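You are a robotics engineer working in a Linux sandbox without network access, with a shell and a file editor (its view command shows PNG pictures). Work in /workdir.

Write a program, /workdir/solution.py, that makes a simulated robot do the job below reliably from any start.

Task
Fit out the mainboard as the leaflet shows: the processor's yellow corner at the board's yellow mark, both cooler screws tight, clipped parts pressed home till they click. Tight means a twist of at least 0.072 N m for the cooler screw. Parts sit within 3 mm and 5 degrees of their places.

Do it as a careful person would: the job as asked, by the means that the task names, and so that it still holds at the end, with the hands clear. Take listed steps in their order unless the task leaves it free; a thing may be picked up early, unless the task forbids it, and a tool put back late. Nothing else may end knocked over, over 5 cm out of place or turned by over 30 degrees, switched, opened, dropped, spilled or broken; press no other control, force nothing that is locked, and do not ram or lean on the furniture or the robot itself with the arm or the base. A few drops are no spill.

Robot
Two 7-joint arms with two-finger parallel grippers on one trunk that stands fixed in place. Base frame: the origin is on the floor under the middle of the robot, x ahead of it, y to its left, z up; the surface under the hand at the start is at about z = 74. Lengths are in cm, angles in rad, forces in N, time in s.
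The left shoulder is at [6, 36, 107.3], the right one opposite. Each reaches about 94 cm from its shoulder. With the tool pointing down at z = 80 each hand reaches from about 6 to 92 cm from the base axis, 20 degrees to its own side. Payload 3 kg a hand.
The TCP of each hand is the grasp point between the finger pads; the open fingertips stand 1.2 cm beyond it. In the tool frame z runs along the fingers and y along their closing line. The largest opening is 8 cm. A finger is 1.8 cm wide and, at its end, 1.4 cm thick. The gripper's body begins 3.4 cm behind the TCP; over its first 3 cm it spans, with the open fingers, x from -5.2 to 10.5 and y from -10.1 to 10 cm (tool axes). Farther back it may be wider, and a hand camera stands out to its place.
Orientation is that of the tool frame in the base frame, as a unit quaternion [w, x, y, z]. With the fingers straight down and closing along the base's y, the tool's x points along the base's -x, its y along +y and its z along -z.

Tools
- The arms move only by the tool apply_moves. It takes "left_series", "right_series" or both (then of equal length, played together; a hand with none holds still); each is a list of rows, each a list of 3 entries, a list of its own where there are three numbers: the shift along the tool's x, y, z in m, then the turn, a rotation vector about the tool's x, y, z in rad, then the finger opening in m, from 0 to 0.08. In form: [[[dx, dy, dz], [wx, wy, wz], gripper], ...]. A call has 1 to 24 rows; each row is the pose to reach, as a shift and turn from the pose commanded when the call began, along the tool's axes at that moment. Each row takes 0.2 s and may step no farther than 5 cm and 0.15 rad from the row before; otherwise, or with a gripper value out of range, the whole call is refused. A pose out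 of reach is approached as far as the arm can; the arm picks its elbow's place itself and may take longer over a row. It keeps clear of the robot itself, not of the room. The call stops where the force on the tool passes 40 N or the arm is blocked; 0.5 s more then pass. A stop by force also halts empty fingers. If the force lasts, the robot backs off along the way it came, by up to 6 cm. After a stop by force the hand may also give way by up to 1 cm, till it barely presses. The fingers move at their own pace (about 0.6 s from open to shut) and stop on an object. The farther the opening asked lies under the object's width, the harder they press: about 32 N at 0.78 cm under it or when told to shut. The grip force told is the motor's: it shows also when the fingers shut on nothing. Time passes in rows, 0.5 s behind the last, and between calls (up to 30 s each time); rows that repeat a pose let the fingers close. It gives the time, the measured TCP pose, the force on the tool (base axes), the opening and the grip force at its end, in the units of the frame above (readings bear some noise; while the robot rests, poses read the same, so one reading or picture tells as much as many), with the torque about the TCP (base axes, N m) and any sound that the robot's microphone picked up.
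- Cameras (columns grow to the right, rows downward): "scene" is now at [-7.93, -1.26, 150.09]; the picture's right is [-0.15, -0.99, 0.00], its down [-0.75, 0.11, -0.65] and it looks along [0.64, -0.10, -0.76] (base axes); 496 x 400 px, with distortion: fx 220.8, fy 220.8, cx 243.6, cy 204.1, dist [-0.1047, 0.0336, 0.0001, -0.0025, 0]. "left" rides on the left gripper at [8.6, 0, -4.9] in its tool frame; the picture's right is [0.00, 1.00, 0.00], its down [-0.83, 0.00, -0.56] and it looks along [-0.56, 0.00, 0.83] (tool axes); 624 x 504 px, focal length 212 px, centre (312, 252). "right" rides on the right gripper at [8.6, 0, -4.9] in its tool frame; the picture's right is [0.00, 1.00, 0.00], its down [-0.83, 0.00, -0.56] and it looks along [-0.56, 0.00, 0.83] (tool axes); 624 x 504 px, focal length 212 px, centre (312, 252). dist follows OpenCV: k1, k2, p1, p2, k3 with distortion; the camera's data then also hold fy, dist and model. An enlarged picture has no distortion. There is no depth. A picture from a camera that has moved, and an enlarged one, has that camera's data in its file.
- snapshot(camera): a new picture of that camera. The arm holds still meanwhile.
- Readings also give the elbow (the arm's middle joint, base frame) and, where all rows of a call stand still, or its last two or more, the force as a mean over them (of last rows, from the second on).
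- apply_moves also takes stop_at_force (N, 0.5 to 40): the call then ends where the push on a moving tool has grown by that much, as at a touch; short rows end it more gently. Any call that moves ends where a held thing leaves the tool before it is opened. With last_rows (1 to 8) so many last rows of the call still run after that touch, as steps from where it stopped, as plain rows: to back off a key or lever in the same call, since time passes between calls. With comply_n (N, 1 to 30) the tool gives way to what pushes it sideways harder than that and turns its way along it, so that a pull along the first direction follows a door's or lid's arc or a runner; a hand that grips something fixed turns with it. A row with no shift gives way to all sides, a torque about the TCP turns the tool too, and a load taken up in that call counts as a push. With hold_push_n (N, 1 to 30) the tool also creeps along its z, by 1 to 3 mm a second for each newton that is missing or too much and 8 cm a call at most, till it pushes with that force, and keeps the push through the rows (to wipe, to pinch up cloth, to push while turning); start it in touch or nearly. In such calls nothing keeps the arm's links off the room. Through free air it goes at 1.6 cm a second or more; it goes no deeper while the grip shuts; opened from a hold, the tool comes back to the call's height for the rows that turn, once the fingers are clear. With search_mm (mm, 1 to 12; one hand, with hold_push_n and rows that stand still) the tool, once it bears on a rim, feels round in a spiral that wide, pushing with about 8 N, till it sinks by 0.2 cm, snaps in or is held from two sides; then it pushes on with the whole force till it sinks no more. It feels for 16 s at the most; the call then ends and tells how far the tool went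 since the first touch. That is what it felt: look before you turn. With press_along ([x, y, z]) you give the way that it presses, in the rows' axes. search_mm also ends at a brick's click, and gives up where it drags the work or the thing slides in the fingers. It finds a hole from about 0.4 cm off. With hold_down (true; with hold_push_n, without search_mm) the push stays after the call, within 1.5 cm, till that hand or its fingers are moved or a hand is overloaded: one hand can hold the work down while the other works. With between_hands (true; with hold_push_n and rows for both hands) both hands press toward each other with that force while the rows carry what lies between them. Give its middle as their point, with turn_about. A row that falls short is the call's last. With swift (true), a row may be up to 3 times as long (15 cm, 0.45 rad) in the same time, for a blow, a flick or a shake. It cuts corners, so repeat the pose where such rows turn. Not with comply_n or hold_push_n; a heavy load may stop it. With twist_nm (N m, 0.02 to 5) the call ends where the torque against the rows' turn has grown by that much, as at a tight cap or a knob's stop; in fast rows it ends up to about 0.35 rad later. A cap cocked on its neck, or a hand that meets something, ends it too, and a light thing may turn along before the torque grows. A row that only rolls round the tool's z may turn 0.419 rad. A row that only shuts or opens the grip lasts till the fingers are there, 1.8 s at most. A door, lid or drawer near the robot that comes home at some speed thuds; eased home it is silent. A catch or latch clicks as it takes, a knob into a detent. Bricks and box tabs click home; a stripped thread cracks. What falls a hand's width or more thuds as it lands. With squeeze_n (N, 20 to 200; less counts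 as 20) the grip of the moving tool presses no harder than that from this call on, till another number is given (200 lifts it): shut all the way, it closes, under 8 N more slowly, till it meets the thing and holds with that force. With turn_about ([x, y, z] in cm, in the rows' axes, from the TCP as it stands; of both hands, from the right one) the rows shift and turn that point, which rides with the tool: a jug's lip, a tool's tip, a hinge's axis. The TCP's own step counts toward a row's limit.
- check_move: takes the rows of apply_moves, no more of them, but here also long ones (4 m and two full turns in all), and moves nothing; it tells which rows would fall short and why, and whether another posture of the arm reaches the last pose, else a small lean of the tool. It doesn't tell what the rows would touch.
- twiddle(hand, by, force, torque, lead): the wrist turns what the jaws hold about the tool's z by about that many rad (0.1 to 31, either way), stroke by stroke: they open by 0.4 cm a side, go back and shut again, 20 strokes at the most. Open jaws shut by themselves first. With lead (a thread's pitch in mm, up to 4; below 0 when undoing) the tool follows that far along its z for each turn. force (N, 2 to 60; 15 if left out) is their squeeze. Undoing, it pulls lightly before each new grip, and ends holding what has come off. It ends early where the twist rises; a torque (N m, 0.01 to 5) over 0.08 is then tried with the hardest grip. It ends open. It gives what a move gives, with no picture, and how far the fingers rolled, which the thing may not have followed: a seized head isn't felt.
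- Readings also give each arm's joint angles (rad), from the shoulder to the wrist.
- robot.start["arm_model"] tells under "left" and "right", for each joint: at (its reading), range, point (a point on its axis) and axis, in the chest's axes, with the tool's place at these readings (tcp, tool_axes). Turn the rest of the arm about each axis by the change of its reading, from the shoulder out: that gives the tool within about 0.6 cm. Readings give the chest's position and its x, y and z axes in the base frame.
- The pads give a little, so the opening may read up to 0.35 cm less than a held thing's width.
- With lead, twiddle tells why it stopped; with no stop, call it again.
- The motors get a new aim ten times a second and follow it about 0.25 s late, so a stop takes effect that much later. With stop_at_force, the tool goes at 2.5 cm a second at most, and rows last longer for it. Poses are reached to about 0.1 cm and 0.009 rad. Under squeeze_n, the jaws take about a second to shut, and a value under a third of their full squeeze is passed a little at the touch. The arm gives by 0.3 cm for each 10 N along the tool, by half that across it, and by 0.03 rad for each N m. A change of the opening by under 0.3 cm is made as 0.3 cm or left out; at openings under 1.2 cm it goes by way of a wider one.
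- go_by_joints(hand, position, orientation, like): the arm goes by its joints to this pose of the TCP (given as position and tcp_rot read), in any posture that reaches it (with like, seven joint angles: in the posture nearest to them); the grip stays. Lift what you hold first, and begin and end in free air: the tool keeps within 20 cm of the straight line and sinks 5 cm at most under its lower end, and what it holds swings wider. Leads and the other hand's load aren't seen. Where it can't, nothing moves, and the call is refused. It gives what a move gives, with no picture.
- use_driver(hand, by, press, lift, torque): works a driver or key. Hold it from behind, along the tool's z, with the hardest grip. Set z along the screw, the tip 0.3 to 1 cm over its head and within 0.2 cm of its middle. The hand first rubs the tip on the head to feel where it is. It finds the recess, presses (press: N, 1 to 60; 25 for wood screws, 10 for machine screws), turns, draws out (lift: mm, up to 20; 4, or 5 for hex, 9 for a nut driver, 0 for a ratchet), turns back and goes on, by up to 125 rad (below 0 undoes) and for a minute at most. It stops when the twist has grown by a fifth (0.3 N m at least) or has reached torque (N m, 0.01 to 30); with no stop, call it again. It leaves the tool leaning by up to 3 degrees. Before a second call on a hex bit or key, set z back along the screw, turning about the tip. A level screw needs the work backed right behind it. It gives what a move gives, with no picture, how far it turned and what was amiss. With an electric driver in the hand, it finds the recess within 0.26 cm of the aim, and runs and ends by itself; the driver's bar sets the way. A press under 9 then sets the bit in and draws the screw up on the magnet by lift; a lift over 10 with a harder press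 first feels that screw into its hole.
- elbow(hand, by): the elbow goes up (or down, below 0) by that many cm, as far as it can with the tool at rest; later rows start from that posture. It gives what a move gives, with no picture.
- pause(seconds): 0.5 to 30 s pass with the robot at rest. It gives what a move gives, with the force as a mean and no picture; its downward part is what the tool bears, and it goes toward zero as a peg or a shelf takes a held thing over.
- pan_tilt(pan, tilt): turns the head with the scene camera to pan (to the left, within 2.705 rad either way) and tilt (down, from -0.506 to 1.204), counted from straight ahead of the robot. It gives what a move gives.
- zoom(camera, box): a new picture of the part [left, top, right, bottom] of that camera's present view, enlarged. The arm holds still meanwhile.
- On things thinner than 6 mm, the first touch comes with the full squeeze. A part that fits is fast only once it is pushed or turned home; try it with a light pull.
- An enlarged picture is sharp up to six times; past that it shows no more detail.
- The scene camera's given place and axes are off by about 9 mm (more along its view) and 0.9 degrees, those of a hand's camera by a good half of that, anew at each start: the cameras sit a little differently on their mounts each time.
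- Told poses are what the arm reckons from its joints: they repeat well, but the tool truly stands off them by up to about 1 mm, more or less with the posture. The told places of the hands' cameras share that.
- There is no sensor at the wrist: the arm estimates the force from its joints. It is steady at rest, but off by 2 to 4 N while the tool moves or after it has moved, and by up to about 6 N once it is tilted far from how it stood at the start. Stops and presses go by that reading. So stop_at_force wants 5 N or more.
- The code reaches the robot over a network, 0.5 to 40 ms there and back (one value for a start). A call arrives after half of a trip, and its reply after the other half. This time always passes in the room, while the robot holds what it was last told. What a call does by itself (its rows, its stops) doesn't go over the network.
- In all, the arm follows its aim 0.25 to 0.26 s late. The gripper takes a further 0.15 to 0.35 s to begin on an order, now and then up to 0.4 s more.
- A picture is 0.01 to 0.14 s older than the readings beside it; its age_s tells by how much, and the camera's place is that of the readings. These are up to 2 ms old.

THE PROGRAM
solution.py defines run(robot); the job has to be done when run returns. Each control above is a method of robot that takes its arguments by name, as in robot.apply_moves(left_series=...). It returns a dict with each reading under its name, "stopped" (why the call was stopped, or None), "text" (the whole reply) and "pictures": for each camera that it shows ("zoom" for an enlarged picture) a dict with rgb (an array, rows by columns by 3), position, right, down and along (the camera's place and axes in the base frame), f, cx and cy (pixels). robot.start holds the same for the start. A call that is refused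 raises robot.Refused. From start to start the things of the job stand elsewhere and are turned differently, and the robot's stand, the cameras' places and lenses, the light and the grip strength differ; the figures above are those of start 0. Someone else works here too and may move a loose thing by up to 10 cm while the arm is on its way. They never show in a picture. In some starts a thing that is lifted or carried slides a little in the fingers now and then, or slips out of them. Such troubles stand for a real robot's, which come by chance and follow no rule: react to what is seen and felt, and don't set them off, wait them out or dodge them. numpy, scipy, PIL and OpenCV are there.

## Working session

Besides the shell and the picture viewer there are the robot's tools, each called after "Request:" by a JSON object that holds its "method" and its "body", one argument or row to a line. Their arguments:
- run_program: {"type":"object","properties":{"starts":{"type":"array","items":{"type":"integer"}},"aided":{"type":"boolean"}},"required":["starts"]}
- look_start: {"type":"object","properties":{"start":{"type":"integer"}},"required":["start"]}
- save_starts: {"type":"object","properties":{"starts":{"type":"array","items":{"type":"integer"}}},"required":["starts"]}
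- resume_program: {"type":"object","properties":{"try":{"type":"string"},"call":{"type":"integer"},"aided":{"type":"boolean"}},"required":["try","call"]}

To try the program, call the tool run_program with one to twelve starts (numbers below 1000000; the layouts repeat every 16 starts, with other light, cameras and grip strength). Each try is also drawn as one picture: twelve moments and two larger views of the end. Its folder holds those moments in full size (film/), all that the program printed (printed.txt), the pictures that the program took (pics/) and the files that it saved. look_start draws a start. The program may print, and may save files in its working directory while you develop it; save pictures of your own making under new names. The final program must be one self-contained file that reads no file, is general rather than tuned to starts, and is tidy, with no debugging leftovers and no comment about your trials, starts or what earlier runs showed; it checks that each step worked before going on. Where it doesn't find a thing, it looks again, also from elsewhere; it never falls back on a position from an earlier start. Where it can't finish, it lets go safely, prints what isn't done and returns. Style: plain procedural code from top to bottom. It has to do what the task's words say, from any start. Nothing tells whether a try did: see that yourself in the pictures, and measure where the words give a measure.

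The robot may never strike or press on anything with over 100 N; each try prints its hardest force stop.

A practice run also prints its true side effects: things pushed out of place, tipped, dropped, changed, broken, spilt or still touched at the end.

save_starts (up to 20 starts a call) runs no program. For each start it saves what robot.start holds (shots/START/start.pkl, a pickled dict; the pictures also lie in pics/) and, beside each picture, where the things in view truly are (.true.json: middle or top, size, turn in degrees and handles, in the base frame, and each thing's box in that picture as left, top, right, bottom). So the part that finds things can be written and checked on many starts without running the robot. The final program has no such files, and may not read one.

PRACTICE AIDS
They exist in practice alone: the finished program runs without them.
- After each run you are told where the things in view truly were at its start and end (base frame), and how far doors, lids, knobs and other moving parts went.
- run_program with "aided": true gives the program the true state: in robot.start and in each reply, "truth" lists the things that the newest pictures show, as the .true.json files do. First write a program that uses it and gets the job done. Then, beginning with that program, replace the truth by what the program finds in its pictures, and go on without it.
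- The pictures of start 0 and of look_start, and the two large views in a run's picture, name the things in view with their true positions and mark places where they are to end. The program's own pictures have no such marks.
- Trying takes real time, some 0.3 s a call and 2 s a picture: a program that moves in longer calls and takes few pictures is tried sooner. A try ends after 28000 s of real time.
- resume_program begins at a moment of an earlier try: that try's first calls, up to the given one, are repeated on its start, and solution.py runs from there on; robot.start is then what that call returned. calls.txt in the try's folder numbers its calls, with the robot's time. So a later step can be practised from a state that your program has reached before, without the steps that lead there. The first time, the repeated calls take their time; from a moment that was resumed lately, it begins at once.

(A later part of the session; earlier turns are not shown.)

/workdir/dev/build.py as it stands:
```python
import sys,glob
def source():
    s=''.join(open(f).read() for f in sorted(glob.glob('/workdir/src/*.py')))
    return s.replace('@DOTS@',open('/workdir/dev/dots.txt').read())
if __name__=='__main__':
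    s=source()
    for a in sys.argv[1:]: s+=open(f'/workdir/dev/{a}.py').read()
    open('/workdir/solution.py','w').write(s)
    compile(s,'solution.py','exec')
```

```bash
cd /workdir && cat src/d_see.py src/e_look.py
```

```text
# ---------------------------------------------------------------- pictures

def as_view(hand, picture):
    return SimpleNamespace(hand=hand, tool=tool(hand), width=width(hand), rgb=picture["rgb"], f=picture["f"],
                           centre=np.array([picture["cx"], picture["cy"]]), maps=[],
                           open=np.ones(picture["rgb"].shape[:2], np.uint8))


def camera(view):
    """The camera's pose; its z looks ahead."""
    return view.tool @ S.mount[view.hand]


def pixels(view, local):
    """The pixels of points that are given in the camera's frame."""
    return view.centre + view.f * local[..., :2] / np.maximum(local[..., 2:], 0.5)


def project(view, points):
    return pixels(view, apply(inverse(camera(view)), points))


def in_picture(view, spots, margin=0):
    return ((spots >= margin) & (spots < np.array(view.rgb.shape[1::-1]) - margin)).all(-1)


def on_level(view, spots, z):
    """Where the pixels' rays meet the height z."""
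    eye = camera(view)
    rays = np.append((spots - view.centre) / view.f, np.ones(spots.shape[:-1] + (1,)), -1) @ eye[:3, :3].T
    return eye[:3, 3] + rays * ((z - eye[2, 3]) / np.minimum(rays[..., 2], -0.05))[..., None]


def sharpness(view, point):
    """Pixels to a cm at this point."""
    return view.f / max(apply(inverse(camera(view)), point)[2], 3)


def step_up(value, edge, softness):
    return np.clip((value - edge) / softness + 0.5, 0, 1)


def colour_maps(view):
    """A pyramid of maps: how much each pixel looks like each of the COLOURS, and its edge's direction."""
    if not view.maps:
        image = cv2.GaussianBlur(view.rgb.astype(np.float32), (0, 0), 0.8) * S.balance[view.hand]
        red, green, blue = cv2.split(image)
        a, b, value = red - (green + blue) / 2, (green - blue) * 0.866, image.max(2)
        saturation, hue = np.hypot(a, b) / (value + 10), np.degrees(np.arctan2(b, a))
        plain = 1 - step_up(saturation, 0.2, 0.12)
        value = value / np.percentile(value[plain >= np.percentile(plain, 70)], 65)
        across, down = cv2.Sobel(image, -1, 1, 0) / 8, cv2.Sobel(image, -1, 0, 1) / 8
        slope = np.sqrt((across ** 2 + down ** 2).mean(2)) + 1e-3
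        weight = slope / (slope ** 2 + 9) / np.sqrt(slope ** 2 + 9)
        maps = [(1 - step_up(np.abs((hue - h + 180) % 360 - 180), 9 if abs(h) < 50 else 20, 8))
                * step_up(saturation, 0.22, 0.14) for h in HUES.values()]
        for name in ("orange", "gold"):
            maps[COLOURS.index(name)] *= step_up(saturation, 0.45, 0.15)
        for name in ("brown", "wood"):
            maps[COLOURS.index(name)] *= 1 - step_up(saturation, 0.55, 0.15)
        maps += [plain * (1 - step_up(value, 0.68, 0.3)), plain * step_up(value, 1.17, 0.25),
                 plain * step_up(value, 1.12, 0.25), 0.5 * plain,
                 plain * step_up(cv2.GaussianBlur(slope, (0, 0), 2), 2.5, 3),
                 weight * (across ** 2 - down ** 2).mean(2), weight * 2 * (across * down).mean(2)]
        level = np.dstack(maps).astype(np.float32)
        for k in range(6):
            scaled = level.copy()
            scaled[..., -2:] /= np.linalg.norm(level[..., -2:], axis=2, keepdims=True) + 0.7 / 1.6 ** k
            view.maps.append(scaled.astype(np.float16))
            level = cv2.pyrDown(level)
    return view.maps


def cells(image, spots):
    spots = spots.astype(int)
    return spots[..., 1].clip(0, image.shape[0] - 1), spots[..., 0].clip(0, image.shape[1] - 1)


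def look_up(view, level, spots, channel):
    maps = colour_maps(view)[level]
    return maps[(*cells(maps, spots / 2 ** level + 0.5 * (level > 0)), channel)] * view.open[cells(view.open, spots)]


def likeness(name, views, poses, blur):
    """How well the thing's colours and edges agree with the pictures in each of the poses, from 0 to 2."""
    model = model_of(name)
    sums = np.zeros((len(poses), 4))
    for view in views:
        local = inverse(camera(view)) @ poses
        middles = local[:, :3, :3] @ model.middle + local[:, :3, 3]
        reach = model.radius * view.f / np.maximum(middles[:, 2:], 3)
        shown = in_picture(view, pixels(view, middles), -0.5 * reach) & (middles[:, 2] > 3)
        if not shown.any():
            continue
        level = int(np.clip(np.round(np.log2(blur * view.f / np.median(middles[shown, 2]))), 0, 5))
        sights = (np.einsum("ni,nij->nj", -middles, local[:, :3, :3]) @ SIGHTS.T).argmax(1)
        for sight in np.unique(sights[shown]):
            these = np.flatnonzero(shown & (sights == sight))
            axes, origin = local[these, :3, :3].transpose(0, 2, 1), local[these, None, :3, 3]
            edges, faces = (points[:70 if len(poses) > 3000 else None] for points in model.sketch[sight])
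            spots = pixels(view, model.face[faces] @ axes + origin)
            seen = in_picture(view, spots)
            sums[these, 0] += (look_up(view, level, spots, model.colour[faces]) * seen).sum(1) / max(len(faces), 1)
            sums[these, 1] += seen.sum(1) / max(len(faces), 1)
            points = model.edge[edges] @ axes + origin
            spots = pixels(view, points)
            u, v = np.moveaxis(pixels(view, points + 0.01 * model.tangent[edges] @ axes) - spots, -1, 0)
            seen = in_picture(view, spots)
            agree = (v * v - u * u) * look_up(view, level, spots, -2) - 2 * u * v * look_up(view, level, spots, -1)
            sums[these, 2] += (agree / (u * u + v * v + 1e-9) * seen).mean(1)
            sums[these, 3] += seen.mean(1)
    return sums[:, 0] / np.maximum(sums[:, 1], 0.8) + sums[:, 2] / np.maximum(sums[:, 3], 0.8)


LEVEL = np.array([1, 1, 0, 0, 0, 1])  # the freedom of a thing that rests on the table
FREE = np.ones(6)


def jiggled(name, poses, count, blur, freedom, axes=np.eye(4)):
    """For each pose, itself and others near it, moved along and about the given axes."""
    model = model_of(name)
    steps = S.random.normal(size=(len(poses), count, 6)) * freedom * np.repeat([blur, 1.3 * blur / model.radius], 3)
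    steps[:, 0] = 0
    turns = Rotation.from_rotvec(steps[..., 3:].reshape(-1, 3) @ axes[:3, :3].T).as_matrix()
    result = np.repeat(poses[:, None], count, 1)
    middles = result[..., :3, :3] @ model.middle + result[..., :3, 3] + steps[..., :3] @ axes[:3, :3].T
    result[..., :3, :3] = turns.reshape(len(poses), count, 3, 3) @ result[..., :3, :3]
    result[..., :3, 3] = middles - result[..., :3, :3] @ model.middle
    return result


def best_distinct(name, poses, scores, count, gap):
    """The indices of the best poses that differ from each other."""
    model = model_of(name)
    marks = (model.middle + np.diag(model.half)) @ poses[:, :3, :3].transpose(0, 2, 1) + poses[:, None, :3, 3]
    left, chosen = np.argsort(-scores)[:2000], []
    while len(left) and len(chosen) < count:
        chosen.append(left[0])
        left = left[np.linalg.norm(marks[left] - marks[left[0]], axis=2).max(1) > gap]
    return chosen


def climb(name, views, poses, blurs, freedom=LEVEL, axes=np.eye(4), count=24):
    """Improves the best of the guessed poses at ever finer blur; gives poses and scores, best first."""
    scores = likeness(name, views, poses, blurs[0])
    for blur in blurs:
        poses = poses[best_distinct(name, poses, scores, count, 2.5 * blur)]
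        for scale in (1, 0.7, 0.5, 0.35):
            near = jiggled(name, poses, 6 + 6 * int(np.count_nonzero(freedom)), blur * scale, freedom, axes)
            scores = likeness(name, views, near.reshape(-1, 4, 4), blur).reshape(near.shape[:2])
            poses, scores = near[np.arange(len(near)), scores.argmax(1)], scores.max(1)
        count = max(4, count // 2)
    order = best_distinct(name, poses, scores, count, 2.5 * blurs[-1])
    return poses[order], scores[order]


def guesses(name, views, postures, count, wanted):
    """Random poses that put a coloured point of the thing on a pixel of that colour.

    The postures are poses at the origin. wanted tells for points on the table whether to look there.
    """
    model = model_of(name)
    poses = []
    for colour in np.unique(model.colour):
        spots = []
        for view in views:
            weights = colour_maps(view)[1][..., colour] * view.open[::2, ::2]
            rows_, columns = np.nonzero(weights > 0.4)
            spots.append(np.column_stack([columns, rows_]) * 2.0 + 0.5)
        spots = [s[wanted(on_level(view, s, TABLE + 1))] for view, s in zip(views, spots)]
        share = count / len(np.unique(model.colour)) / max(1, sum(map(len, spots)))
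        for view, found in zip(views, spots):
            number = int(share * len(found))
            if number:
                yaws = np.tile(np.eye(4), (number, 1, 1))
                yaws[:, :3, :3] = Rotation.from_euler("z", S.random.uniform(0, 2 * np.pi, (number, 1))).as_matrix()
                turned = yaws @ np.array(postures)[S.random.integers(len(postures), size=number)]
                points = S.random.choice(model.face[model.colour == colour], number)
                points = np.einsum("nij,nj->ni", turned[:, :3, :3], points) + turned[:, :3, 3]
                turned[:, :2, 3] += (on_level(view, S.random.choice(found, number), points[:, 2]) - points)[:, :2]
                poses.append(turned)
    return np.concatenate(poses) if poses else np.zeros((0, 4, 4))


def find_edges(image, spots, normals, reach):
    """The offset of the nearest clear edge along each normal, in pixels, and its contrast."""
    offsets = np.arange(-reach - 1, reach + 1.01, 0.5)
    profile = 0
    for sideways in (-1.5, 0, 1.5):
        grid = (spots + sideways * normals[:, ::-1] * [1, -1])[:, None] + offsets[:, None] * normals[:, None] - 0.5
        profile = profile + cv2.remap(image, grid.astype(np.float32), None, cv2.INTER_LINEAR,
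                                      borderMode=cv2.BORDER_REPLICATE) / 3
    slope = np.linalg.norm(profile[:, 2:] - profile[:, :-2], axis=-1)
    before, middle, after = slope[:, :-2], slope[:, 1:-1], slope[:, 2:]
    peaks = middle * (middle >= before) * (middle > after)
    best = np.arange(len(spots)), (np.sqrt(peaks) * np.exp(-1.4 * (offsets[2:-2] / reach) ** 2)).argmax(1)
    bend = np.minimum(before - 2 * middle + after, -1e-6)
    return offsets[2:-2][best[1]] + np.clip(0.25 * (before - after) / bend, -0.5, 0.5)[best], peaks[best]


def placed(boxes, pose):
    return pose @ boxes[0], boxes[1]


def joined(*groups):
    return np.concatenate([g[0] for g in groups]), np.concatenate([g[1] for g in groups])


def fingers_in(view):
    poses, halves = hand_boxes(view.width)
    return view.tool @ poses[:6], halves[:6]


def refine(name, views, pose, prior, spread, pivot, others=None, reach=0.15):
    """Fits the thing's edges to the pictures. Gives the pose and the share of its edges that were found.

    The pose may leave the prior by about the spread, along and about the pivot's axes.
    """
    model = model_of(name)
    images = [cv2.GaussianBlur(view.rgb.astype(np.float32), (0, 0), 0.8) for view in views]
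    seen = []
    for view in views:
        eye = camera(view)[:3, 3]
        chosen = np.flatnonzero(visible_edges(model, apply(inverse(pose), eye), model.cores))
        points = apply(pose, model.edge[chosen])
        clear = in_picture(view, project(view, points), 6) & (points[:, 2] > TABLE - 0.1)
        hiding = fingers_in(view)
        seen.append(chosen[clear & ~covered(points, eye, joined(hiding, others) if others else hiding)])
    if sum(map(len, seen)) < 20:
        return pose, 0.0
    for stage in reach * np.array([1, 0.7, 0.5, 0.35, 0.25, 0.25]):
        slopes, misses, weights, limits = [], [], [], []
        for view, image, chosen in zip(views, images, seen):
            if len(chosen) == 0:
                continue
            points = apply(pose, model.edge[chosen])
            spots = project(view, points)
            along = unit(project(view, apply(pose, model.edge[chosen] + 0.01 * model.tangent[chosen])) - spots)
            normals = along[:, ::-1] * [1, -1]
            scale = sharpness(view, points.mean(0))
            span = np.ceil(max(2.5, stage * scale) * 2) / 2
            offsets, contrast = find_edges(image, spots, normals, span)
            slope = np.column_stack([((project(view, points + 0.001 * axis) - spots) * normals).sum(1) * 1000
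                                     for axis in pivot[:3, :3].T])
            slopes.append(np.hstack([slope, np.cross(apply(inverse(pivot), points), slope)]))
            misses.append(offsets)
            weights.append(np.minimum(contrast / 10, 1) * (contrast > 2.2))
            limits.append(np.tile([span / 4, max(1.2, 0.025 * scale)], (len(chosen), 1)))
        slopes, misses, weights, limits = map(np.concatenate, (slopes, misses, weights, limits))
        away = inverse(pivot) @ pose @ inverse(prior) @ pivot
        away = np.append(away[:3, 3], rotation_vector(away))
        firmness = np.diag(max(10, len(misses) / 25) / np.square(spread))
        step = np.zeros(6)
        for _ in range(8):
            weighted = slopes.T * weights / (1 + ((misses - slopes @ step) / limits[:, 0]) ** 2)
            step = np.linalg.solve(weighted @ slopes + firmness, weighted @ misses - firmness @ away)
        pose = pivot @ nudge(step) @ inverse(pivot) @ pose
    return pose, float(np.mean((np.abs(misses - slopes @ step) < limits[:, 1]) & (weights > 0)))


# ---------------------------------------------------------------- the board's dots

def gold_dots(view, board):
    """The pixels of small yellow spots."""
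    red, green, blue = cv2.split(view.rgb.astype(np.float32))
    yellow = (red + green) / 2 - blue
    size = max(0.058 * sharpness(view, on_level(view, np.array(view.rgb.shape[1::-1]) / 2, board[2, 3])), 0.9)
    peak = cv2.GaussianBlur(yellow, (0, 0), size) - cv2.GaussianBlur(yellow, (0, 0), 2.2 * size)
    v, u = np.nonzero((peak == cv2.dilate(peak, np.ones((int(2 * size) * 2 + 1,) * 2))) & (peak > 3))
    inner = in_picture(view, np.column_stack([u, v]), 3 * size + 2)
    u, v = u[inner], v[inner]
    du, dv = (peak[v, u + 1] - peak[v, u - 1]) / 2, (peak[v + 1, u] - peak[v - 1, u]) / 2
    uu, vv = peak[v, u + 1] + peak[v, u - 1] - 2 * peak[v, u], peak[v + 1, u] + peak[v - 1, u] - 2 * peak[v, u]
    uv = (peak[v + 1, u + 1] + peak[v - 1, u - 1] - peak[v + 1, u - 1] - peak[v - 1, u + 1]) / 4
    bend = uu * vv - uv * uv
    spots = np.column_stack([u - (vv * du - uv * dv) / (bend + 1e-9), v - (uu * dv - uv * du) / (bend + 1e-9)])
    return spots[bend > 0.15 * (uu + vv) ** 2] + 0.5


def match_dots(view, board, doubt):
    """Pairs the picture's dots with the board's, if the board is within doubt cm of this pose.

    Gives the board's pose as this picture shows it, and the paired dots and pixels; or None.
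    """
    spots = gold_dots(view, board)
    found = apply(inverse(board), on_level(view, spots, board[2, 3]))[:, :2]
    spots, found = (a[(np.abs(found) < 12 + doubt).all(1)] for a in (spots, found))
    if len(spots) < 7:
        return None
    best, middle, bins = 0, found.mean(0), np.arange(-doubt, doubt + 0.05, 0.05)
    for scale in 1 + 0.01 * np.arange(-int(3 * doubt), int(3 * doubt) + 1):
        for angle in 0.7 * np.arange(-int(3 * doubt), int(3 * doubt) + 1):
            moved = middle + scale * (found - middle) @ turn("z", angle)[:2, :2].T
            offsets = (DOTS[None, :, :2] - moved[:, None]).reshape(-1, 2)
            votes = np.histogram2d(*offsets[(np.abs(offsets) < doubt).all(1)].T, bins=[bins, bins])[0]
            votes = cv2.GaussianBlur(votes, (0, 0), 1.2, borderType=cv2.BORDER_CONSTANT)
            if votes.max() > best:
                best, aligned = votes.max(), moved + bins[list(np.unravel_index(votes.argmax(), votes.shape))] + 0.025
    if not best:
        return None
    gaps, nearest = cKDTree(DOTS[:, :2]).query(aligned)
    paired, six = gaps < 0.15, np.zeros(6)
    pivot, scale = board @ shift(*middle), sharpness(view, apply(board, [*middle, 0]))
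    spread = doubt * np.array([0.5, 0.5, 0.3, 0.006, 0.006, 0.02])

    def moved_board(six):
        return pivot @ nudge(six) @ inverse(pivot) @ board

    def misses(six):
        seen = project(view, apply(moved_board(six), DOTS[nearest[paired]]))
        return np.append((seen - spots[paired]) / (0.01 * scale), six / spread)

    for gate in (0.1, 0.06, 0.04):
        if paired.sum() < 7:
            return None
        six = least_squares(misses, six, loss="soft_l1", x_scale=spread).x
        gaps, nearest = cKDTree(project(view, apply(moved_board(six), DOTS))).query(spots)
        paired = gaps < gate * scale
    if paired.sum() < max(7, 0.25 * len(spots)):
        return None
    return moved_board(six), DOTS[nearest[paired]], spots[paired]


def calibrate(matches, board):
    """Finds how each camera sits on its hand from the dots in several views. Gives the board's pose."""
    spread = np.concatenate([[0.7] * 3, [0.015] * 3] * 2 + [[3, 3, 0.05, 0.0005, 0.0005, 0.2]]
                            + [[0.025] * 3 + [0.001] * 3] * len(matches))

    def misses(unknown):
        sixes = unknown.reshape(-1, 6)
        result = [unknown / spread]
        for (view, dots, spots), slack in zip(matches, sixes[3:]):
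            eye = camera(view) @ nudge(sixes[HANDS.index(view.hand)]) @ nudge(slack)
            result.append((pixels(view, apply(inverse(eye) @ board @ nudge(sixes[2]), dots)) - spots).ravel() / 0.4)
        return np.concatenate(result)

    sixes = least_squares(misses, 0 * spread, x_scale=spread).x.reshape(-1, 6)
    S.mount = {hand: S.mount[hand] @ nudge(six) for hand, six in zip(HANDS, sixes)}
    return board @ nudge(sixes[2])

# ---------------------------------------------------------------- looking

def photograph(hand, target, half):
    """An enlarged picture that shows half cm all round the target."""
    rest()
    plain = S.plain[hand]
    size = np.array(plain.rgb.shape[1::-1])
    local = apply(inverse(tool(hand) @ S.mount[hand]), target)
    span = size * np.clip(half * plain.f * np.linalg.norm(local) / max(local[2], 1) ** 2 / size[1], 1 / 14, 0.499)
    middle = np.clip(pixels(plain, local), span, size - span)
    reply = call("zoom", camera=hand, box=np.round(np.append(middle - span, middle + span)).astype(int).tolist())
    return as_view(hand, reply["pictures"]["zoom"])


def view_pose(hand, target, distance, yaw, lean, ahead):
    """The tool's pose whose camera sees the target from this distance, ahead degrees off the tool's z."""
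    rotation = turn("z", yaw) @ turn("y", -lean) @ DOWN
    eye = target - distance * apply(rotation @ turn("y", -ahead), [0, 0, 1])
    return shift(*(eye - apply(rotation, S.mount[hand][:3, 3]))) @ rotation


def go_and_look(hand, target, distance, half, around=0, lean=0):
    """Looks at the target from a place that is in reach, turned by about around degrees from the usual one."""
    options = [(abs(more) / 40 + abs(leaning - lean) / 20 + abs(ahead - 18) / 18 + 4 * (farther - 1),
                view_pose(hand, target, distance * farther, outward(hand, target) + around + more, leaning, ahead))
               for more in (0, -25, 25, -50, 50, -80, 80) for leaning in {lean, 0, 15, 30}
               for ahead in (4, 18, 32) for farther in (1, 1.3, 1.7)]
    poses = np.array([pose for _, pose in sorted(options, key=lambda option: option[0])])
    angles, room = postures(hand, poses)
    fine = (room > 0.15) & (gaps(poses, carried(hand), obstacles()) > 2) & (arm_gaps(hand, angles) > 1)
    for pose in poses[fine][:4]:
        try:
            travel(hand, pose)
            return photograph(hand, target, half)
        except Trouble:
            continue
    raise Trouble(f"the {hand} camera cannot be brought near")


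def start_up(robot):
    S.robot, S.reading, S.models, S.things = robot, robot.start, {}, {}
    S.random = np.random.default_rng(0)
    S.arms, S.chest = robot.start["arm_model"], shift(*robot.start["chest position"])
    S.chest[:3, :3] = np.transpose(robot.start["chest axes"])
    S.opening, S.held = dict.fromkeys(HANDS, 8.0), dict.fromkeys(HANDS)
    S.aim, S.resting, S.mount = {hand: tool(hand) for hand in HANDS}, True, {}
    S.balance = {hand: np.ones(3, np.float32) for hand in HANDS}
    S.plain = {hand: as_view(hand, robot.start["pictures"][hand]) for hand in HANDS}
    for hand in HANDS:
        picture = robot.start["pictures"][hand]
        told = shift(*picture["position"])
        told[:3, :3] = Rotation.from_matrix(np.transpose([picture[k] for k in ("right", "down", "along")])).as_matrix()
        S.mount[hand] = inverse(tool(hand)) @ told
```

```bash
cd /workdir && cat src/f_find.py src/g_hold.py dev/hooks.py dev/e5.py
```

```text
# ---------------------------------------------------------------- finding the things

UPRIGHT_CARD = shift(z=TABLE + 0.6)
POSTURES = {  # how each thing may rest, apart from its place and its turn about the vertical
    "board": [shift(z=TABLE + 1.6)],
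    "leaflet": [shift(z=TABLE + 0.4) @ turn("y", 30)],
    "processor": [shift(z=TABLE + 1.5)],
    "driver": [shift(z=TABLE + 0.6)],
    "screw": [shift(z=TABLE + 0.17) @ turn("y", 75)],
    "memory": [UPRIGHT_CARD],
    "network card": [UPRIGHT_CARD],
    "video card": [UPRIGHT_CARD] + [shift(z=TABLE + 0.4 + 1.9 * np.sin(np.radians(abs(lean)))) @ turn("x", lean)
                                    for lean in (25, 50, 70, 90, 90, 90)],
}
IN_HOLDER = {"memory 1": flat(-1, -10.4, 0.6, -90), "memory 2": flat(-1, -6, 0.6, -90),
             "network card": shift(-1.4, 0.64, 0.6), "video card": shift(-2.4, 8.66, 0.6)}
IN_STAND = shift(4.15, 0, 0.6)


def middle_of(name):
    return apply(S.things[name], model_of(name).middle)


def balance_white(views):
    """Takes the table for grey."""
    for hand in HANDS:
        colours = np.concatenate([view.rgb[::6, ::6].reshape(-1, 3) for view in views if view.hand == hand]) + 1.0
        S.balance[hand] = (1 / np.median(colours / colours.mean(1, keepdims=True), 0)).astype(np.float32)


def table_edge(views):
    """The x at which the table begins."""
    xs = np.arange(15, 60, 0.25)
    points = np.stack(np.broadcast_arrays(xs[:, None], np.arange(-55, 56, 2), TABLE), -1)
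    rises = []
    for view in views:
        near, far = (project(view, points + [dx, 0, 0]) for dx in (-1.5, 1.5))
        grey = np.log(view.rgb.mean(2) + 5)
        rise = grey[cells(grey, far)] - grey[cells(grey, near)]
        rises.append(np.where(in_picture(view, near) & in_picture(view, far), rise.clip(-0.3, 0.3), np.nan))
    rises = np.hstack(rises)
    return xs[(np.nansum(rises, 1) / (np.isfinite(rises).sum(1) + 10)).argmax()]


def blanked(views, names):
    """The views with the floor, the fingers and the named things wiped out."""
    signs = np.array([(x, y, z) for x in (-1, 1) for y in (-1, 1) for z in (-1, 1)])
    copies = []
    for view in views:
        spots = np.stack(np.meshgrid(*map(np.arange, view.rgb.shape[1::-1])), -1)[::4, ::4]
        mask = (on_level(view, spots, TABLE)[..., 0] > S.table_edge - 1).astype(np.uint8)
        mask = cv2.resize(mask, view.rgb.shape[1::-1])
        for pose, half in zip(*joined(fingers_in(view), *map(boxes_of, names))):
            corners = project(view, apply(pose, signs * (half + 0.15))).clip(-5000, 5000)
            cv2.fillConvexPoly(mask, cv2.convexHull(corners.astype(np.int32)), 0)
        copies.append(SimpleNamespace(**{**vars(view), "open": mask}))
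    return copies


def blurs_for(name, views, point, coarsest):
    finest = max(0.8 / max(sharpness(view, point) for view in views), 0.012 * model_of(name).radius)
    return np.geomspace(max(coarsest, finest), finest, 4)


def search(name, views, near=(60, 0), within_=100.0, count=24):
    """Looks for a thing near a point. Gives poses and scores, best first."""
    def wanted(points):
        return np.hypot(*(points[:, :2] - near[:2]).T) < within_

    model = model_of(name)
    poses = guesses(name, views, POSTURES.get(name.rstrip(" 12"), [shift(z=TABLE)]), 6000, wanted)
    if name == "leaflet":
        poses = poses[poses[:, 1, 1] > 0.7]  # it faces the robot
    if not len(poses):
        return poses, np.zeros(0)
    blurs = blurs_for(name, views, poses[:, :3, 3].mean(0), 0.14 * model.radius)
    return climb(name, views, poses, blurs, count=count)


def known(*left_out):
    return [name for name in S.things if name not in left_out and name not in [h[0] for h in S.held.values() if h]]


def find_holder(views):
    """Finds the card holder by the memory sticks in it, and takes the cards to stand in their places."""
    sticks = search("memory", blanked(views, known()), count=64)[0]
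    poses = np.concatenate([sticks @ inverse(IN_HOLDER[name]) for name in ("memory 1", "memory 2")])
    scores = likeness("holder", views, poses, 0.3)
    for name in ("memory 1", "memory 2"):
        scores += likeness(name, views, poses @ IN_HOLDER[name], 0.3)
    S.things["holder"] = climb("holder", views, poses[[scores.argmax()]], [0.2, 0.1])[0][0]
    for name in ("memory 1", "memory 2", "network card"):
        S.things[name] = S.things["holder"] @ IN_HOLDER[name]


def specks(views):
    """The places of small things that lie on the bare table, the clearest first."""
    found = []
    for view in blanked(views, known()):
        grey = np.log(cv2.GaussianBlur(view.rgb.astype(np.float32).mean(2), (0, 0), 0.8) + 8)
        rough = np.abs(grey - cv2.GaussianBlur(grey, (0, 0), 3)).clip(0, 0.15)
        speck = (cv2.GaussianBlur(rough, (0, 0), 4) - 1.7 * cv2.GaussianBlur(rough * view.open, (0, 0), 12))
        speck *= cv2.erode(view.open, np.ones((9, 9)), borderValue=0)
        v, u = np.nonzero((speck == cv2.dilate(speck, np.ones((15, 15)))) & (speck > 0.004))
        found += zip(speck[v, u], on_level(view, np.column_stack([u, v]), TABLE + 0.4))
    places = []
    for _, place in sorted(found, key=lambda pair: -pair[0]):
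        if all(np.linalg.norm(place - other) > 1.5 for other in places):
            places.append(place)
    return places


def take_stock(views):
    """Gives each thing the place where it most likely is."""
    for name in ("stand", "holder", "leaflet", "video card", "block", "rest", "frame", "low sink", "tall sink",
                 "drive sink", "chipset sink", "fan", "cooler"):
        if name == "holder":
            find_holder(views)
            continue
        region = {"video card": lambda: (middle_of("holder"), 28),
                  "leaflet": lambda: (middle_of("board") + [35, 0, 0], 28)}.get(name, tuple)()
        poses, scores = search(name, blanked(views, known(name, "holder" if name == "video card" else "")), *region)
        print(name, np.round(scores[:3], 2), show(poses[0]))  #dbg
        if len(poses):
            S.things[name] = poses[0]
        if name == "stand":
            S.things["driver"] = S.things[name] @ IN_STAND
    S.things["processor"] = raised(S.things["rest"], 1.5)


def survey():
    """Pictures of the whole table from high up."""
    views = []
    for hand, y, xs in (("right", -40, (32, 50, 66)), ("left", 36, (32, 50, 66)), ("left", 0, (66, 50, 32))):
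        for x in xs:
            move(hand, shift(x + 8.6, y, 108) @ turn("y", -15 if x > 60 else 0) @ DOWN)
            views.append(as_view(hand, call("zoom", camera=hand, box=[156, 30, 468, 282])["pictures"]["zoom"]))
            keep("survey", views[-1])  #dbg
    return views


def find_board_and_mounts(board):
    """Looks at the board from several sides with each camera."""
    matches = []
    for hand in HANDS[::-1]:
        for around, lean in ((0, 0), (-60, 20), (-120, 0), (-30, -25)):
            view = go_and_look(hand, board[:3, 3], 20, 8, around * side_of(hand), lean)
            match = match_dots(view, board, 1.5)
            print(hand, around, lean, match and (show(match[0]), len(match[1])), joints(hand))  #dbg
            keep("board", view)  #dbg
            if match:
                matches.append((view, *match[1:]))
    return calibrate(matches, board)


def prepare():
    views = survey()
    balance_white(views)
    S.table_edge = table_edge(views)
    S.things["board"] = search("board", blanked(views, []))[0][0]
    take_stock(views)
    S.things = {"board": find_board_and_mounts(S.things["board"])}
    take_stock(views)
    S.survey = views


def fit(name, views, pose, doubt, freedom=LEVEL):
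    """Fits a thing that is within about doubt cm of the pose to close views. Gives its pose and its match."""
    model = model_of(name)
    blurs = blurs_for(name, views, apply(pose, model.middle), doubt)
    pose = climb(name, views, jiggled(name, pose[None], 300, doubt, freedom)[0], blurs, freedom, count=8)[0][0]
    spread = np.where(freedom, np.repeat([0.5, 0.5 / model.radius], 3), [0.02, 0.02, 0.04, 0.002, 0.002, 0.002])
    others = obstacles(name, "holder") if S.things else None
    return refine(name, views, pose, pose, spread, shift(*apply(pose, model.middle)), others, 3 * blurs[-1])

# ---------------------------------------------------------------- taking hold

def part(seat, ways, entry, holds, push=0):
    """A part's seat on the board, in how many ways it fits there, how far above the seat it first meets
    something, and how it is held: (cost, turn, width, x, y, height of the fingertips)."""
    return SimpleNamespace(seat=shift(*seat), ways=ways, entry=entry, holds=holds, push=push)


PARTS = {
    "processor": part((-1.4, 4, 0.3), 1, 0.3, [(0, 0, 3.15, 0, 0, 0.17), (1, 90, 3.15, 0, 0, 0.17)]),
    "frame": part((-1.4, 4, 0), 4, 0.75, [(0, 0, 5.78, 0, 0, 0.2), (0, 90, 5.78, 0, 0, 0.2)]),
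    "low sink": part((-1.4, 8.8, 0.14), 2, 0.75, [(0, 0, 1.6, 0, 0, 0.75), (3, 90, 4.8, 0, 0, 0.8)]),
    "tall sink": part((-8.6, 4.4, 0.14), 2, 0.75, [(0, 0, 4.6, 0, 0, 1.0), (1, 90, 2.2, 0, 0, 0.7)]),
    "drive sink": part((-3.6, -1.4, 0.14), 2, 0.75, [(0, 0, 2.2, 0, 0, 0.64), (3, 90, 6, 0, 0, 0.45)]),
    "chipset sink": part((8, -6.8, 0.14), 2, 0.75, [(0, 0, 3.6, 0, 0, 0.25), (0.5, 0, 3.6, 0, 0, 0.66), (3, 90, 2.6, 0, 0, 0.45)]),
    "cooler": part((-1.4, 4, 0.74), 2, 0.95, [(0, 0, 5.8, 0, 0, 1.3), (2, 90, 5.8, 0, 0, 1.4)]),
    "fan": part((-1.4, 4, 3.74), 4, 0.6, [(0, 0, 6, 0, 0, 0.25), (0, 90, 6, 0, 0, 0.25)]),
    "memory 1": part((6.6, 2.8, 0.15), 1, 0.6, [(0, 90, 0.62, 0, 0, 1.9)]),
    "memory 2": part((9, 2.8, 0.15), 1, 0.6, [(0, 90, 0.62, 0, 0, 1.9)]),
    "network card": part((-6.35, -8.8, 0.15), 1, 0.6, [(0, 0, 0.76, 0.3, -0.3, 3.2)]),
    "video card": part((-3.2, -4.4, 0.15), 1, 0.6, [(0, 0, 2.01, 0.5, -0.925, 4)]),
}


def grasps(name):
    """All ways to hold the part: costs, the tool's poses in the part's frame, and widths."""
    result = []
    for cost, yaw, span, x, y, tips in PARTS[name].holds:
        depth = 2 * model_of(name).half[2] - tips
        for lean in np.radians([0, -12, 12, -24, 24, -36, 36, -48, 48]):
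            corner = (1.2 * np.sin(lean) - 0.9 * np.cos(lean) * np.sign(lean)) * max(1 - depth / 1.8, 0)
            corner *= min(1, 0.9 * abs(np.tan(lean)) / depth)
            pose = shift(-corner, 0, tips + 1.2 * np.cos(lean) + 0.9 * abs(np.sin(lean))) @ spin([0, -lean, 0]) @ DOWN
            result += [(cost + 8 * lean ** 2 + abs(lean), flat(x, y, 0, yaw + more) @ pose, span) for more in (0, 180)]
    return map(np.array, zip(*result))


def strain(hand, poses, openings, others):
    """How awkward it is for the hand to come down to each pose with these openings; infinite where it cannot."""
    angles, room = postures(hand, poses)
    room = np.minimum(room, postures(hand, raised(poses, 3))[1])
    costs = np.where(room > 0.03, 0.12 / np.maximum(room, 0.03), np.inf)
    for opening in np.unique(openings[np.isfinite(costs)]):
        these = np.isfinite(costs) & (openings == opening)
        gap = np.min([gaps(raised(poses[these], rise), hand_boxes(opening), others) for rise in (0, 2)], 0)
        gap = np.minimum(gap, arm_gaps(hand, angles[these]) + 0.5)
        costs[these] += np.where(gap > 0.03, 0.1 / np.maximum(gap, 0.03), np.inf)
    return costs


def seats(name):
    return [PARTS[name].seat @ turn("z", 360 * k / PARTS[name].ways) for k in range(PARTS[name].ways)]


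def plan(name, pose, goals, hands=HANDS):
    """The best way to take the part from this pose to one of the goals: (cost, hand, grasp, width, goal's index)."""
    costs, poses, spans = grasps(name)
    others, best = obstacles(name), (np.inf,)
    for hand in hands:
        taking = costs + strain(hand, pose @ poses, spans + 0.7, others)
        fine = np.flatnonzero(np.isfinite(taking))
        for index, goal in enumerate(goals if len(fine) else []):
            total = taking[fine] + strain(hand, goal @ poses[fine], spans[fine] + 0.4, others)
            k = fine[total.argmin()]
            if total.min() < best[0]:
                best = total.min(), hand, poses[k], spans[k], index
    return best


def yellow_corner(view, pose):
    """Turns the processor's pose so that the yellow corner is at its -x, -y."""
    image = cv2.GaussianBlur(view.rgb.astype(np.float32), (0, 0), 2) * S.balance[view.hand]
    poses = [pose @ turn("z", 90 * k) for k in range(4)]
    red, green, blue = image[cells(image, project(view, [apply(p, [-1.25, -1.25, 0.44]) for p in poses]))].T
    yellow = (np.minimum(red, green) - blue) / (red + 10)
    return poses[yellow.argmax()] if yellow.max() > np.sort(yellow)[-2] + 0.15 else None


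def inspect(hand, name):
    """Measures a thing from near by."""
    model = model_of(name)
    view = go_and_look(hand, middle_of(name), 11 + model.radius, 1.2 * model.radius + 1)
    pose, match = fit(name, [view], S.things[name], 0.3)
    keep(name, view, pose=pose)  #dbg
    if name == "processor":
        pose = yellow_corner(view, pose)
    print("inspect", name, show(S.things[name]), show(pose), round(match, 2))  #dbg
    S.things[name] = pose


def in_hand(hand, view, spread):
    """Measures how the held thing sits in the fingers. Gives its match."""
    name, grip = S.held[hand]
    pose = view.tool @ grip
    pose, match = refine(name, [view], pose, pose, np.array(spread), view.tool @ shift(z=0.6), reach=0.15)
    keep("held", view, pose=pose, name=name)  #dbg
    print("in hand", name, six(inverse(view.tool) @ pose @ inverse(grip)), round(match, 2))  #dbg
    S.held[hand] = name, inverse(view.tool) @ pose
    return match


def held_middle(hand):
    name, grip = S.held[hand]
    return apply(tool(hand) @ grip, model_of(name).middle)


def pick(hand, name, grasp, span):
    model = model_of(name)
    set_fingers(hand, span + 0.8)
    above = model.half[2] * 2 - (grasp[2, 3] - 1.2) + 0.8
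    travel(hand, raised(S.things[name] @ grasp, above))
    view = photograph(hand, middle_of(name), 1.2 * model.radius)
    pose, match = fit(name, [view], S.things[name], 0.15)
    keep(name, view, pose=pose)  #dbg
    print("hover", name, six(inverse(S.things[name]) @ pose), round(match, 2))  #dbg
    S.things[name] = pose
    settle(hand, raised(pose @ grasp, above - 0.4))
    reply = move(hand, pose @ grasp, 0.4, stop_at_force=8)
    print("down", six(inverse(pose @ grasp) @ tool(hand)), reply["stopped"])  #dbg
    settle(hand, pose @ grasp, 0.06)
    reply = set_fingers(hand, 0)
    print("shut", brief(reply))  #dbg
    S.held[hand] = name, inverse(tool(hand)) @ pose
    reply = move(hand, raised(tool(hand), 3), 1)
    print("lift", brief(reply))  #dbg
    in_hand(hand, photograph(hand, held_middle(hand), 1.1 * model.radius), [0.1, 0.1, 0.1, 0.02, 0.03, 0.02])


def align(hand, seat, height):
    """Brings the held part this far above its seat, going by one picture of both at a time."""
    name = S.held[hand][0]
    model = model_of(name)
    travel(hand, raised(S.things["board"] @ seat @ inverse(S.held[hand][1]), height + 0.6))
    for _ in range(1):
        in_hand(hand, photograph(hand, held_middle(hand), 1.1 * model.radius), [0.1, 0.1, 0.1, 0.02, 0.03, 0.02])
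        view = photograph(hand, apply(S.things["board"], seat[:3, 3] * [0.8, 0.8, 0]), 6)
        match = match_dots(view, S.things["board"], 0.3)
        keep("dots", view)  #dbg
        print("dots", match and (six(inverse(S.things["board"]) @ match[0]), len(match[1])))  #dbg
        board = match[0] if match else S.things["board"]
        goal = raised(board @ seat @ inverse(S.held[hand][1]), height)
        print("off", six(inverse(board @ seat) @ tool(hand) @ S.held[hand][1]))  #dbg
        settle(hand, goal)
        print("now", six(inverse(board @ seat) @ tool(hand) @ S.held[hand][1]))  #dbg
    return board

# ---- dev hooks
import pickle as _pk, time as _tm, os as _os, glob as _gl
np.set_printoptions(precision=3, suppress=True, linewidth=170)
LOG = []
S.calls = 0
def dump(name='log.pkl'): _pk.dump(LOG, open(name, 'wb'))
def truth(name, r=None):
    T = (r or S.robot.start)['truth']; T = T['things'] if isinstance(T, dict) else T
    return [t for t in T if t['name'].startswith(name)]
def show(p): return '(%.2f %.2f %.2f y%.1f t%.1f)'%(*p[:3,3],heading(p),np.degrees(np.arccos(max(-1,min(1,p[2,2])))))
def six(p): return '[%.2f %.2f %.2f | %.1f %.1f %.1f]'%(*p[:3,3],*np.degrees(rotation_vector(p)))
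def _plain(v): return SimpleNamespace(**{**vars(v),'maps':[]})
def keep(tag,v,**kw):
    LOG.append(dict(tag=tag,view=_plain(v),mount=dict(S.mount),balance=dict(S.balance),things=dict(S.things),held=dict(S.held),call=S.calls,table_edge=getattr(S,'table_edge',30),**kw));return v
def brief(r):
    return '|'.join(l for l in r['text'].split('\n') if not any(k in l for k in ('_tcp_rot','joint angles','elbow:','chest','head pan')) and not l.startswith(getattr(S,'skip','zzz')))
def _key(r): return '%.2f_%.2f_%.2f'%(r['time_s'],r['left_position'][0],r['right_position'][0])
def checkpoint(tag):
    d={k:v for k,v in vars(S).items() if k not in ('robot','models','reading')}
    if 'survey' in d: d['survey']=[_plain(v) for v in d['survey']]
    _pk.dump((tag,S.reading['time_s'],S.reading['left_position'],S.reading['right_position'],d),open('state_%s_%d.pkl'%(tag.replace(' ','_'),S.calls),'wb'));print('CHECKPOINT',tag,S.calls,S.reading['time_s'])
def restore(robot,path):
    tag,t,l,r,d=_pk.load(open(_gl.glob('/workdir/runs/'+path)[0],'rb'))
    vars(S).update(d);S.robot=robot;S.reading=robot.start;S.models={}
    print('RESTORED',tag,t,robot.start['time_s'],l,robot.start['left_position'])
say=print
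_dbg=open('debug.txt','w')
def print(*a,**k): say('%d:'%S.calls,*a,file=_dbg,flush=True)
def brief(r):
    h=[getattr(S,'hand','left')]
    return ' '.join('%s f%s tq%s w%.2f g%.0f'%(x[0],r[x+'_force'],r[x+'_wrist_torque'],r[x+'_grip_width'],r[x+'_gripper_force']) for x in h).replace(', ',',')+' | '+'|'.join(l.replace('the force on the tool changed by as much as was asked; the commanded pose now lies on the row\'s line, as far along as the tool got','FORCE') for l in r['text'].split('\n') if not l.startswith(('left_','right_','chest','head pan','time_s','left joints','right joints')))
def one(name):
    p=plan(name,S.things[name],[S.things['board']@s for s in seats(name)]);inspect(p[1] if len(p)>1 else 'right',name)
    cost,hand,grasp,span,k=plan(name,S.things[name],[S.things['board']@s for s in seats(name)])
    print('plan',name,cost,hand,six(grasp@DOWN),span,k);S.hand=hand
    park(other_hand(hand))
    pick(hand,name,grasp,span)
    seat=seats(name)[k];h=PARTS[name].entry+.3
    board=align(hand,seat,h)
    rel=lambda: six(inverse(board @ seat) @ tool(hand) @ S.held[hand][1])
    r=move(hand,raised(board@seat@inverse(S.held[hand][1]),-.3),.15,stop_at_force=6);print('lower',rel(),brief(r))
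    for f in (6,12,18,24,30):
        r=stay(hand,5,hold_push_n=f);print('push',f,rel(),brief(r))
        if 'heard' in r['text']: break
    S.things[name]=board@seat
    r=set_fingers(hand,span+.4);print('open',rel(),brief(r));S.held[hand]=None
    move(hand,raised(tool(hand),4),1)
    v=photograph(hand,middle_of(name),max(6,model_of(name).radius));m=match_dots(v,board,.3);b=m[0] if m else board
    p,sh=refine(name,[v],b@seat,b@seat,np.array([.05,.05,.2,.03,.03,.01]),b@seat,obstacles(name));keep('after',v,pose=p,name=name);print('after',six(inverse(b@seat)@p),sh)
    checkpoint(name)
def run(robot):
    try:
        restore(robot,'018_start5/state_low*')
        for name in list(PARTS)[3:]: one(name)
    finally: dump()
```

```bash
cd /workdir && cat dev/off.py dev/v.py && sed -i "s#018_start5/state_low\*#019_start5/state_tall*#; s#list(PARTS)\[3:\]#list(PARTS)[4:7]#" dev/e5.py && python3 dev/build.py hooks e5 && ls runs
```

```text
import sys,pickle,glob,time
sys.path.insert(0,'/workdir/dev')
from build import source
exec(compile(source(),'SRC','exec'))
np.set_printoptions(precision=3,suppress=True,linewidth=170)
def load(run): return pickle.load(open(glob.glob(f'/workdir/runs/{run}/log.pkl')[-1],'rb'))
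def mont(ims,cols,out='/tmp/a.png',sc=1,gam=0.75,labels=None):
    h=max(i.shape[0] for i in ims);w=max(i.shape[1] for i in ims)
    rows=(len(ims)+cols-1)//cols
    M=np.zeros((rows*h,cols*w,3),np.uint8)
    for i,im in enumerate(ims):
        im=(255*(np.clip(im,0,255)/255.)**gam).astype(np.uint8).copy()
        if im.ndim==2: im=np.dstack([im]*3)
        if labels: cv2.putText(im,str(labels[i]),(4,24),0,0.55/sc,(255,255,0),2)
        M[(i//cols)*h:(i//cols)*h+im.shape[0],(i%cols)*w:(i%cols)*w+im.shape[1]]=im
    if sc!=1: M=cv2.resize(M,None,fx=sc,fy=sc,interpolation=cv2.INTER_AREA)
    cv2.imwrite(out,M[...,::-1])
def oldview(l):
    T=l.get('tool')
    if T is None: T=shift(*l['pose'][0]);T[:3,:3]=l['pose'][1]
    q=Rotation.from_matrix(T[:3,:3]).as_quat();h=l['hand']
    S.reading={h+'_tcp_rot':[q[3],*q[:3]],h+'_position':T[:3,3],h+'_grip_width':l.get('g',8)}
    v=as_view(h,l['cam']);v.tag=l['tag'];v.truth=l.get('truth');return v
def fresh():
    CAM=shift(8.6,0,-4.9);CAM[:3,:3]=np.array([[0,1,0],[-0.8264,0,-0.563],[-0.563,0,0.8264]]).T;S.mount={h:CAM.copy() for h in HANDS};S.balance={h:np.ones(3,np.float32) for h in HANDS};S.random=np.random.default_rng(0)
S.models={};fresh()
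def draw(v,items,im=None,col=(255,0,255),r=1):
    im=v.rgb.copy() if im is None else im
    for n,p in items:
        m=model_of(n);e=visible_edges(m,apply(inverse(p),camera(v)[:3,3]),m.cores)
        for u in project(v,apply(p,m.edge[e])):
            if abs(u).max()<2000: cv2.circle(im,(int(u[0]*4-2),int(u[1]*4-2)),int(r*3),col,-1,shift=2)
    return im
def show(p): return '(%.2f %.2f %.2f y%.1f t%.1f)'%(*p[:3,3],heading(p),np.degrees(np.arccos(min(1,p[2,2]))))
def six(p): return '[%.2f %.2f %.2f | %.1f %.1f %.1f]'%(*p[:3,3],*np.degrees(rotation_vector(p)))
def state(path):
    d=pickle.load(open(glob.glob('/workdir/runs/'+path)[0],'rb'))[-1];vars(S).update(d)
exec(open('/workdir/dev/off.py').read())
# usage: v.py run [tags|call range] [cols] [scale]
L=load(sys.argv[1]+'*');sel=sys.argv[2] if len(sys.argv)>2 else ''
if sel and sel[0].isdigit():
    R=[tuple(map(int,(r.split('-')*2)[:2])) for r in sel.split(',')];L=[l for l in L if any(a<=l['call']<=b for a,b in R)]
elif sel: L=[l for l in L if l['tag'] in sel.split(',')]
ims=[]
for l in L:
    S.mount=l['mount'];v=l['view']
    it=[(l.get('name',l['tag']),l['pose'])] if l.get('pose') is not None else []
    it+=l.get('more',[])
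    ims.append(draw(v,it,r=1) if len(sys.argv)<6 else v.rgb)
cols=int(sys.argv[3]) if len(sys.argv)>3 else 4
mont(ims,cols,sc=float(sys.argv[4]) if len(sys.argv)>4 else .6,labels=['%d %s'%(l['call'],l['tag']) for l in L])
002_start1
003_start0
004_start0
005_start0
007_start0
008_start0
008_start1
009_start10
009_start5
010_start112
010_start113
010_start114
010_start115
010_start116
010_start117
010_start118
010_start119
011_start120
011_start121
011_start122
011_start123
011_start124
011_start125
011_start126
011_start127
012_start5
013_start0
013_start5
014_start5
015_start5
016_start5
017_start5
018_start5
019_start5
```

Request:
{"method": "resume_program", "body": {
  "try": "019_start5",
  "call": 224
}}

```text
start 5: the program ran to its end; ended at 487 s after 148 calls; force stops 0; side effects: none; picture: runs/020_start5/film.png
truly, at the start (base frame, cm): bare mainboard middle [55.7, -10.1, 76.1], turned 4.0 degrees; processor middle [44.9, 7.0, 75.7], turned -81.0 degrees; socket frame middle [45.0, 21.2, 74.4], turned -138.0 degrees; processor cooler middle [73.7, 11.1, 75.8], turned -107.0 degrees; tall regulator heat sink middle [54.3, 20.3, 75.1], turned -86.0 degrees; low regulator heat sink middle [76.9, -4.8, 74.7], turned 18.0 degrees; chipset heat sink middle [56.4, 39.6, 74.6], turned -96.0 degrees; drive heat sink middle [72.6, 33.7, 74.5], turned 76.0 degrees; cooler screw middle [53.9, 6.5, 75.5], turned -71.0 degrees; cooler screw middle [56.3, 16.2, 74.4], turned 82.0 degrees; cooler fan middle [56.7, 30.2, 74.7], turned -37.0 degrees; memory stick middle [47.8, -34.6, 76.3], turned 165.0 degrees; memory stick middle [52.1, -35.7, 76.3], turned 165.0 degrees; video card middle [61.1, -42.9, 77.0], turned 76.0 degrees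; network card middle [57.7, -37.7, 77.6], turned -105.0 degrees; cross screwdriver middle [80.4, -42.6, 84.1], turned -85.0 degrees
truly, at the end (base frame, cm): bare mainboard middle [55.7, -10.1, 76.1], turned 4.0 degrees; socket frame middle [54.0, -6.2, 76.0], turned -176.0 degrees; processor cooler middle [54.1, -6.2, 78.1], turned -176.0 degrees; tall regulator heat sink middle [46.8, -6.3, 76.9], turned -176.0 degrees; low regulator heat sink middle [53.7, -1.4, 76.5], turned 4.0 degrees; chipset heat sink middle [64.1, -16.3, 76.4], turned 4.0 degrees; drive heat sink middle [52.2, -11.7, 76.3], turned 4.0 degrees; cooler screw middle [53.9, 6.5, 75.5], turned -71.0 degrees; cooler screw middle [56.3, 16.2, 74.4], turned 82.0 degrees; cooler fan middle [56.7, 30.2, 74.7], turned -37.0 degrees; memory stick middle [47.8, -34.6, 76.3], turned 165.0 degrees; memory stick middle [52.1, -35.7, 76.3], turned 165.0 degrees; video card middle [61.1, -42.9, 77.0], turned 76.0 degrees; network card middle [57.7, -37.7, 77.6], turned -105.0 degrees; screw block middle [55.6, 7.1, 74.7], turned 19.0 degrees; processor rest middle [44.9, 7.0, 74.7], turned -81.0 degrees
```

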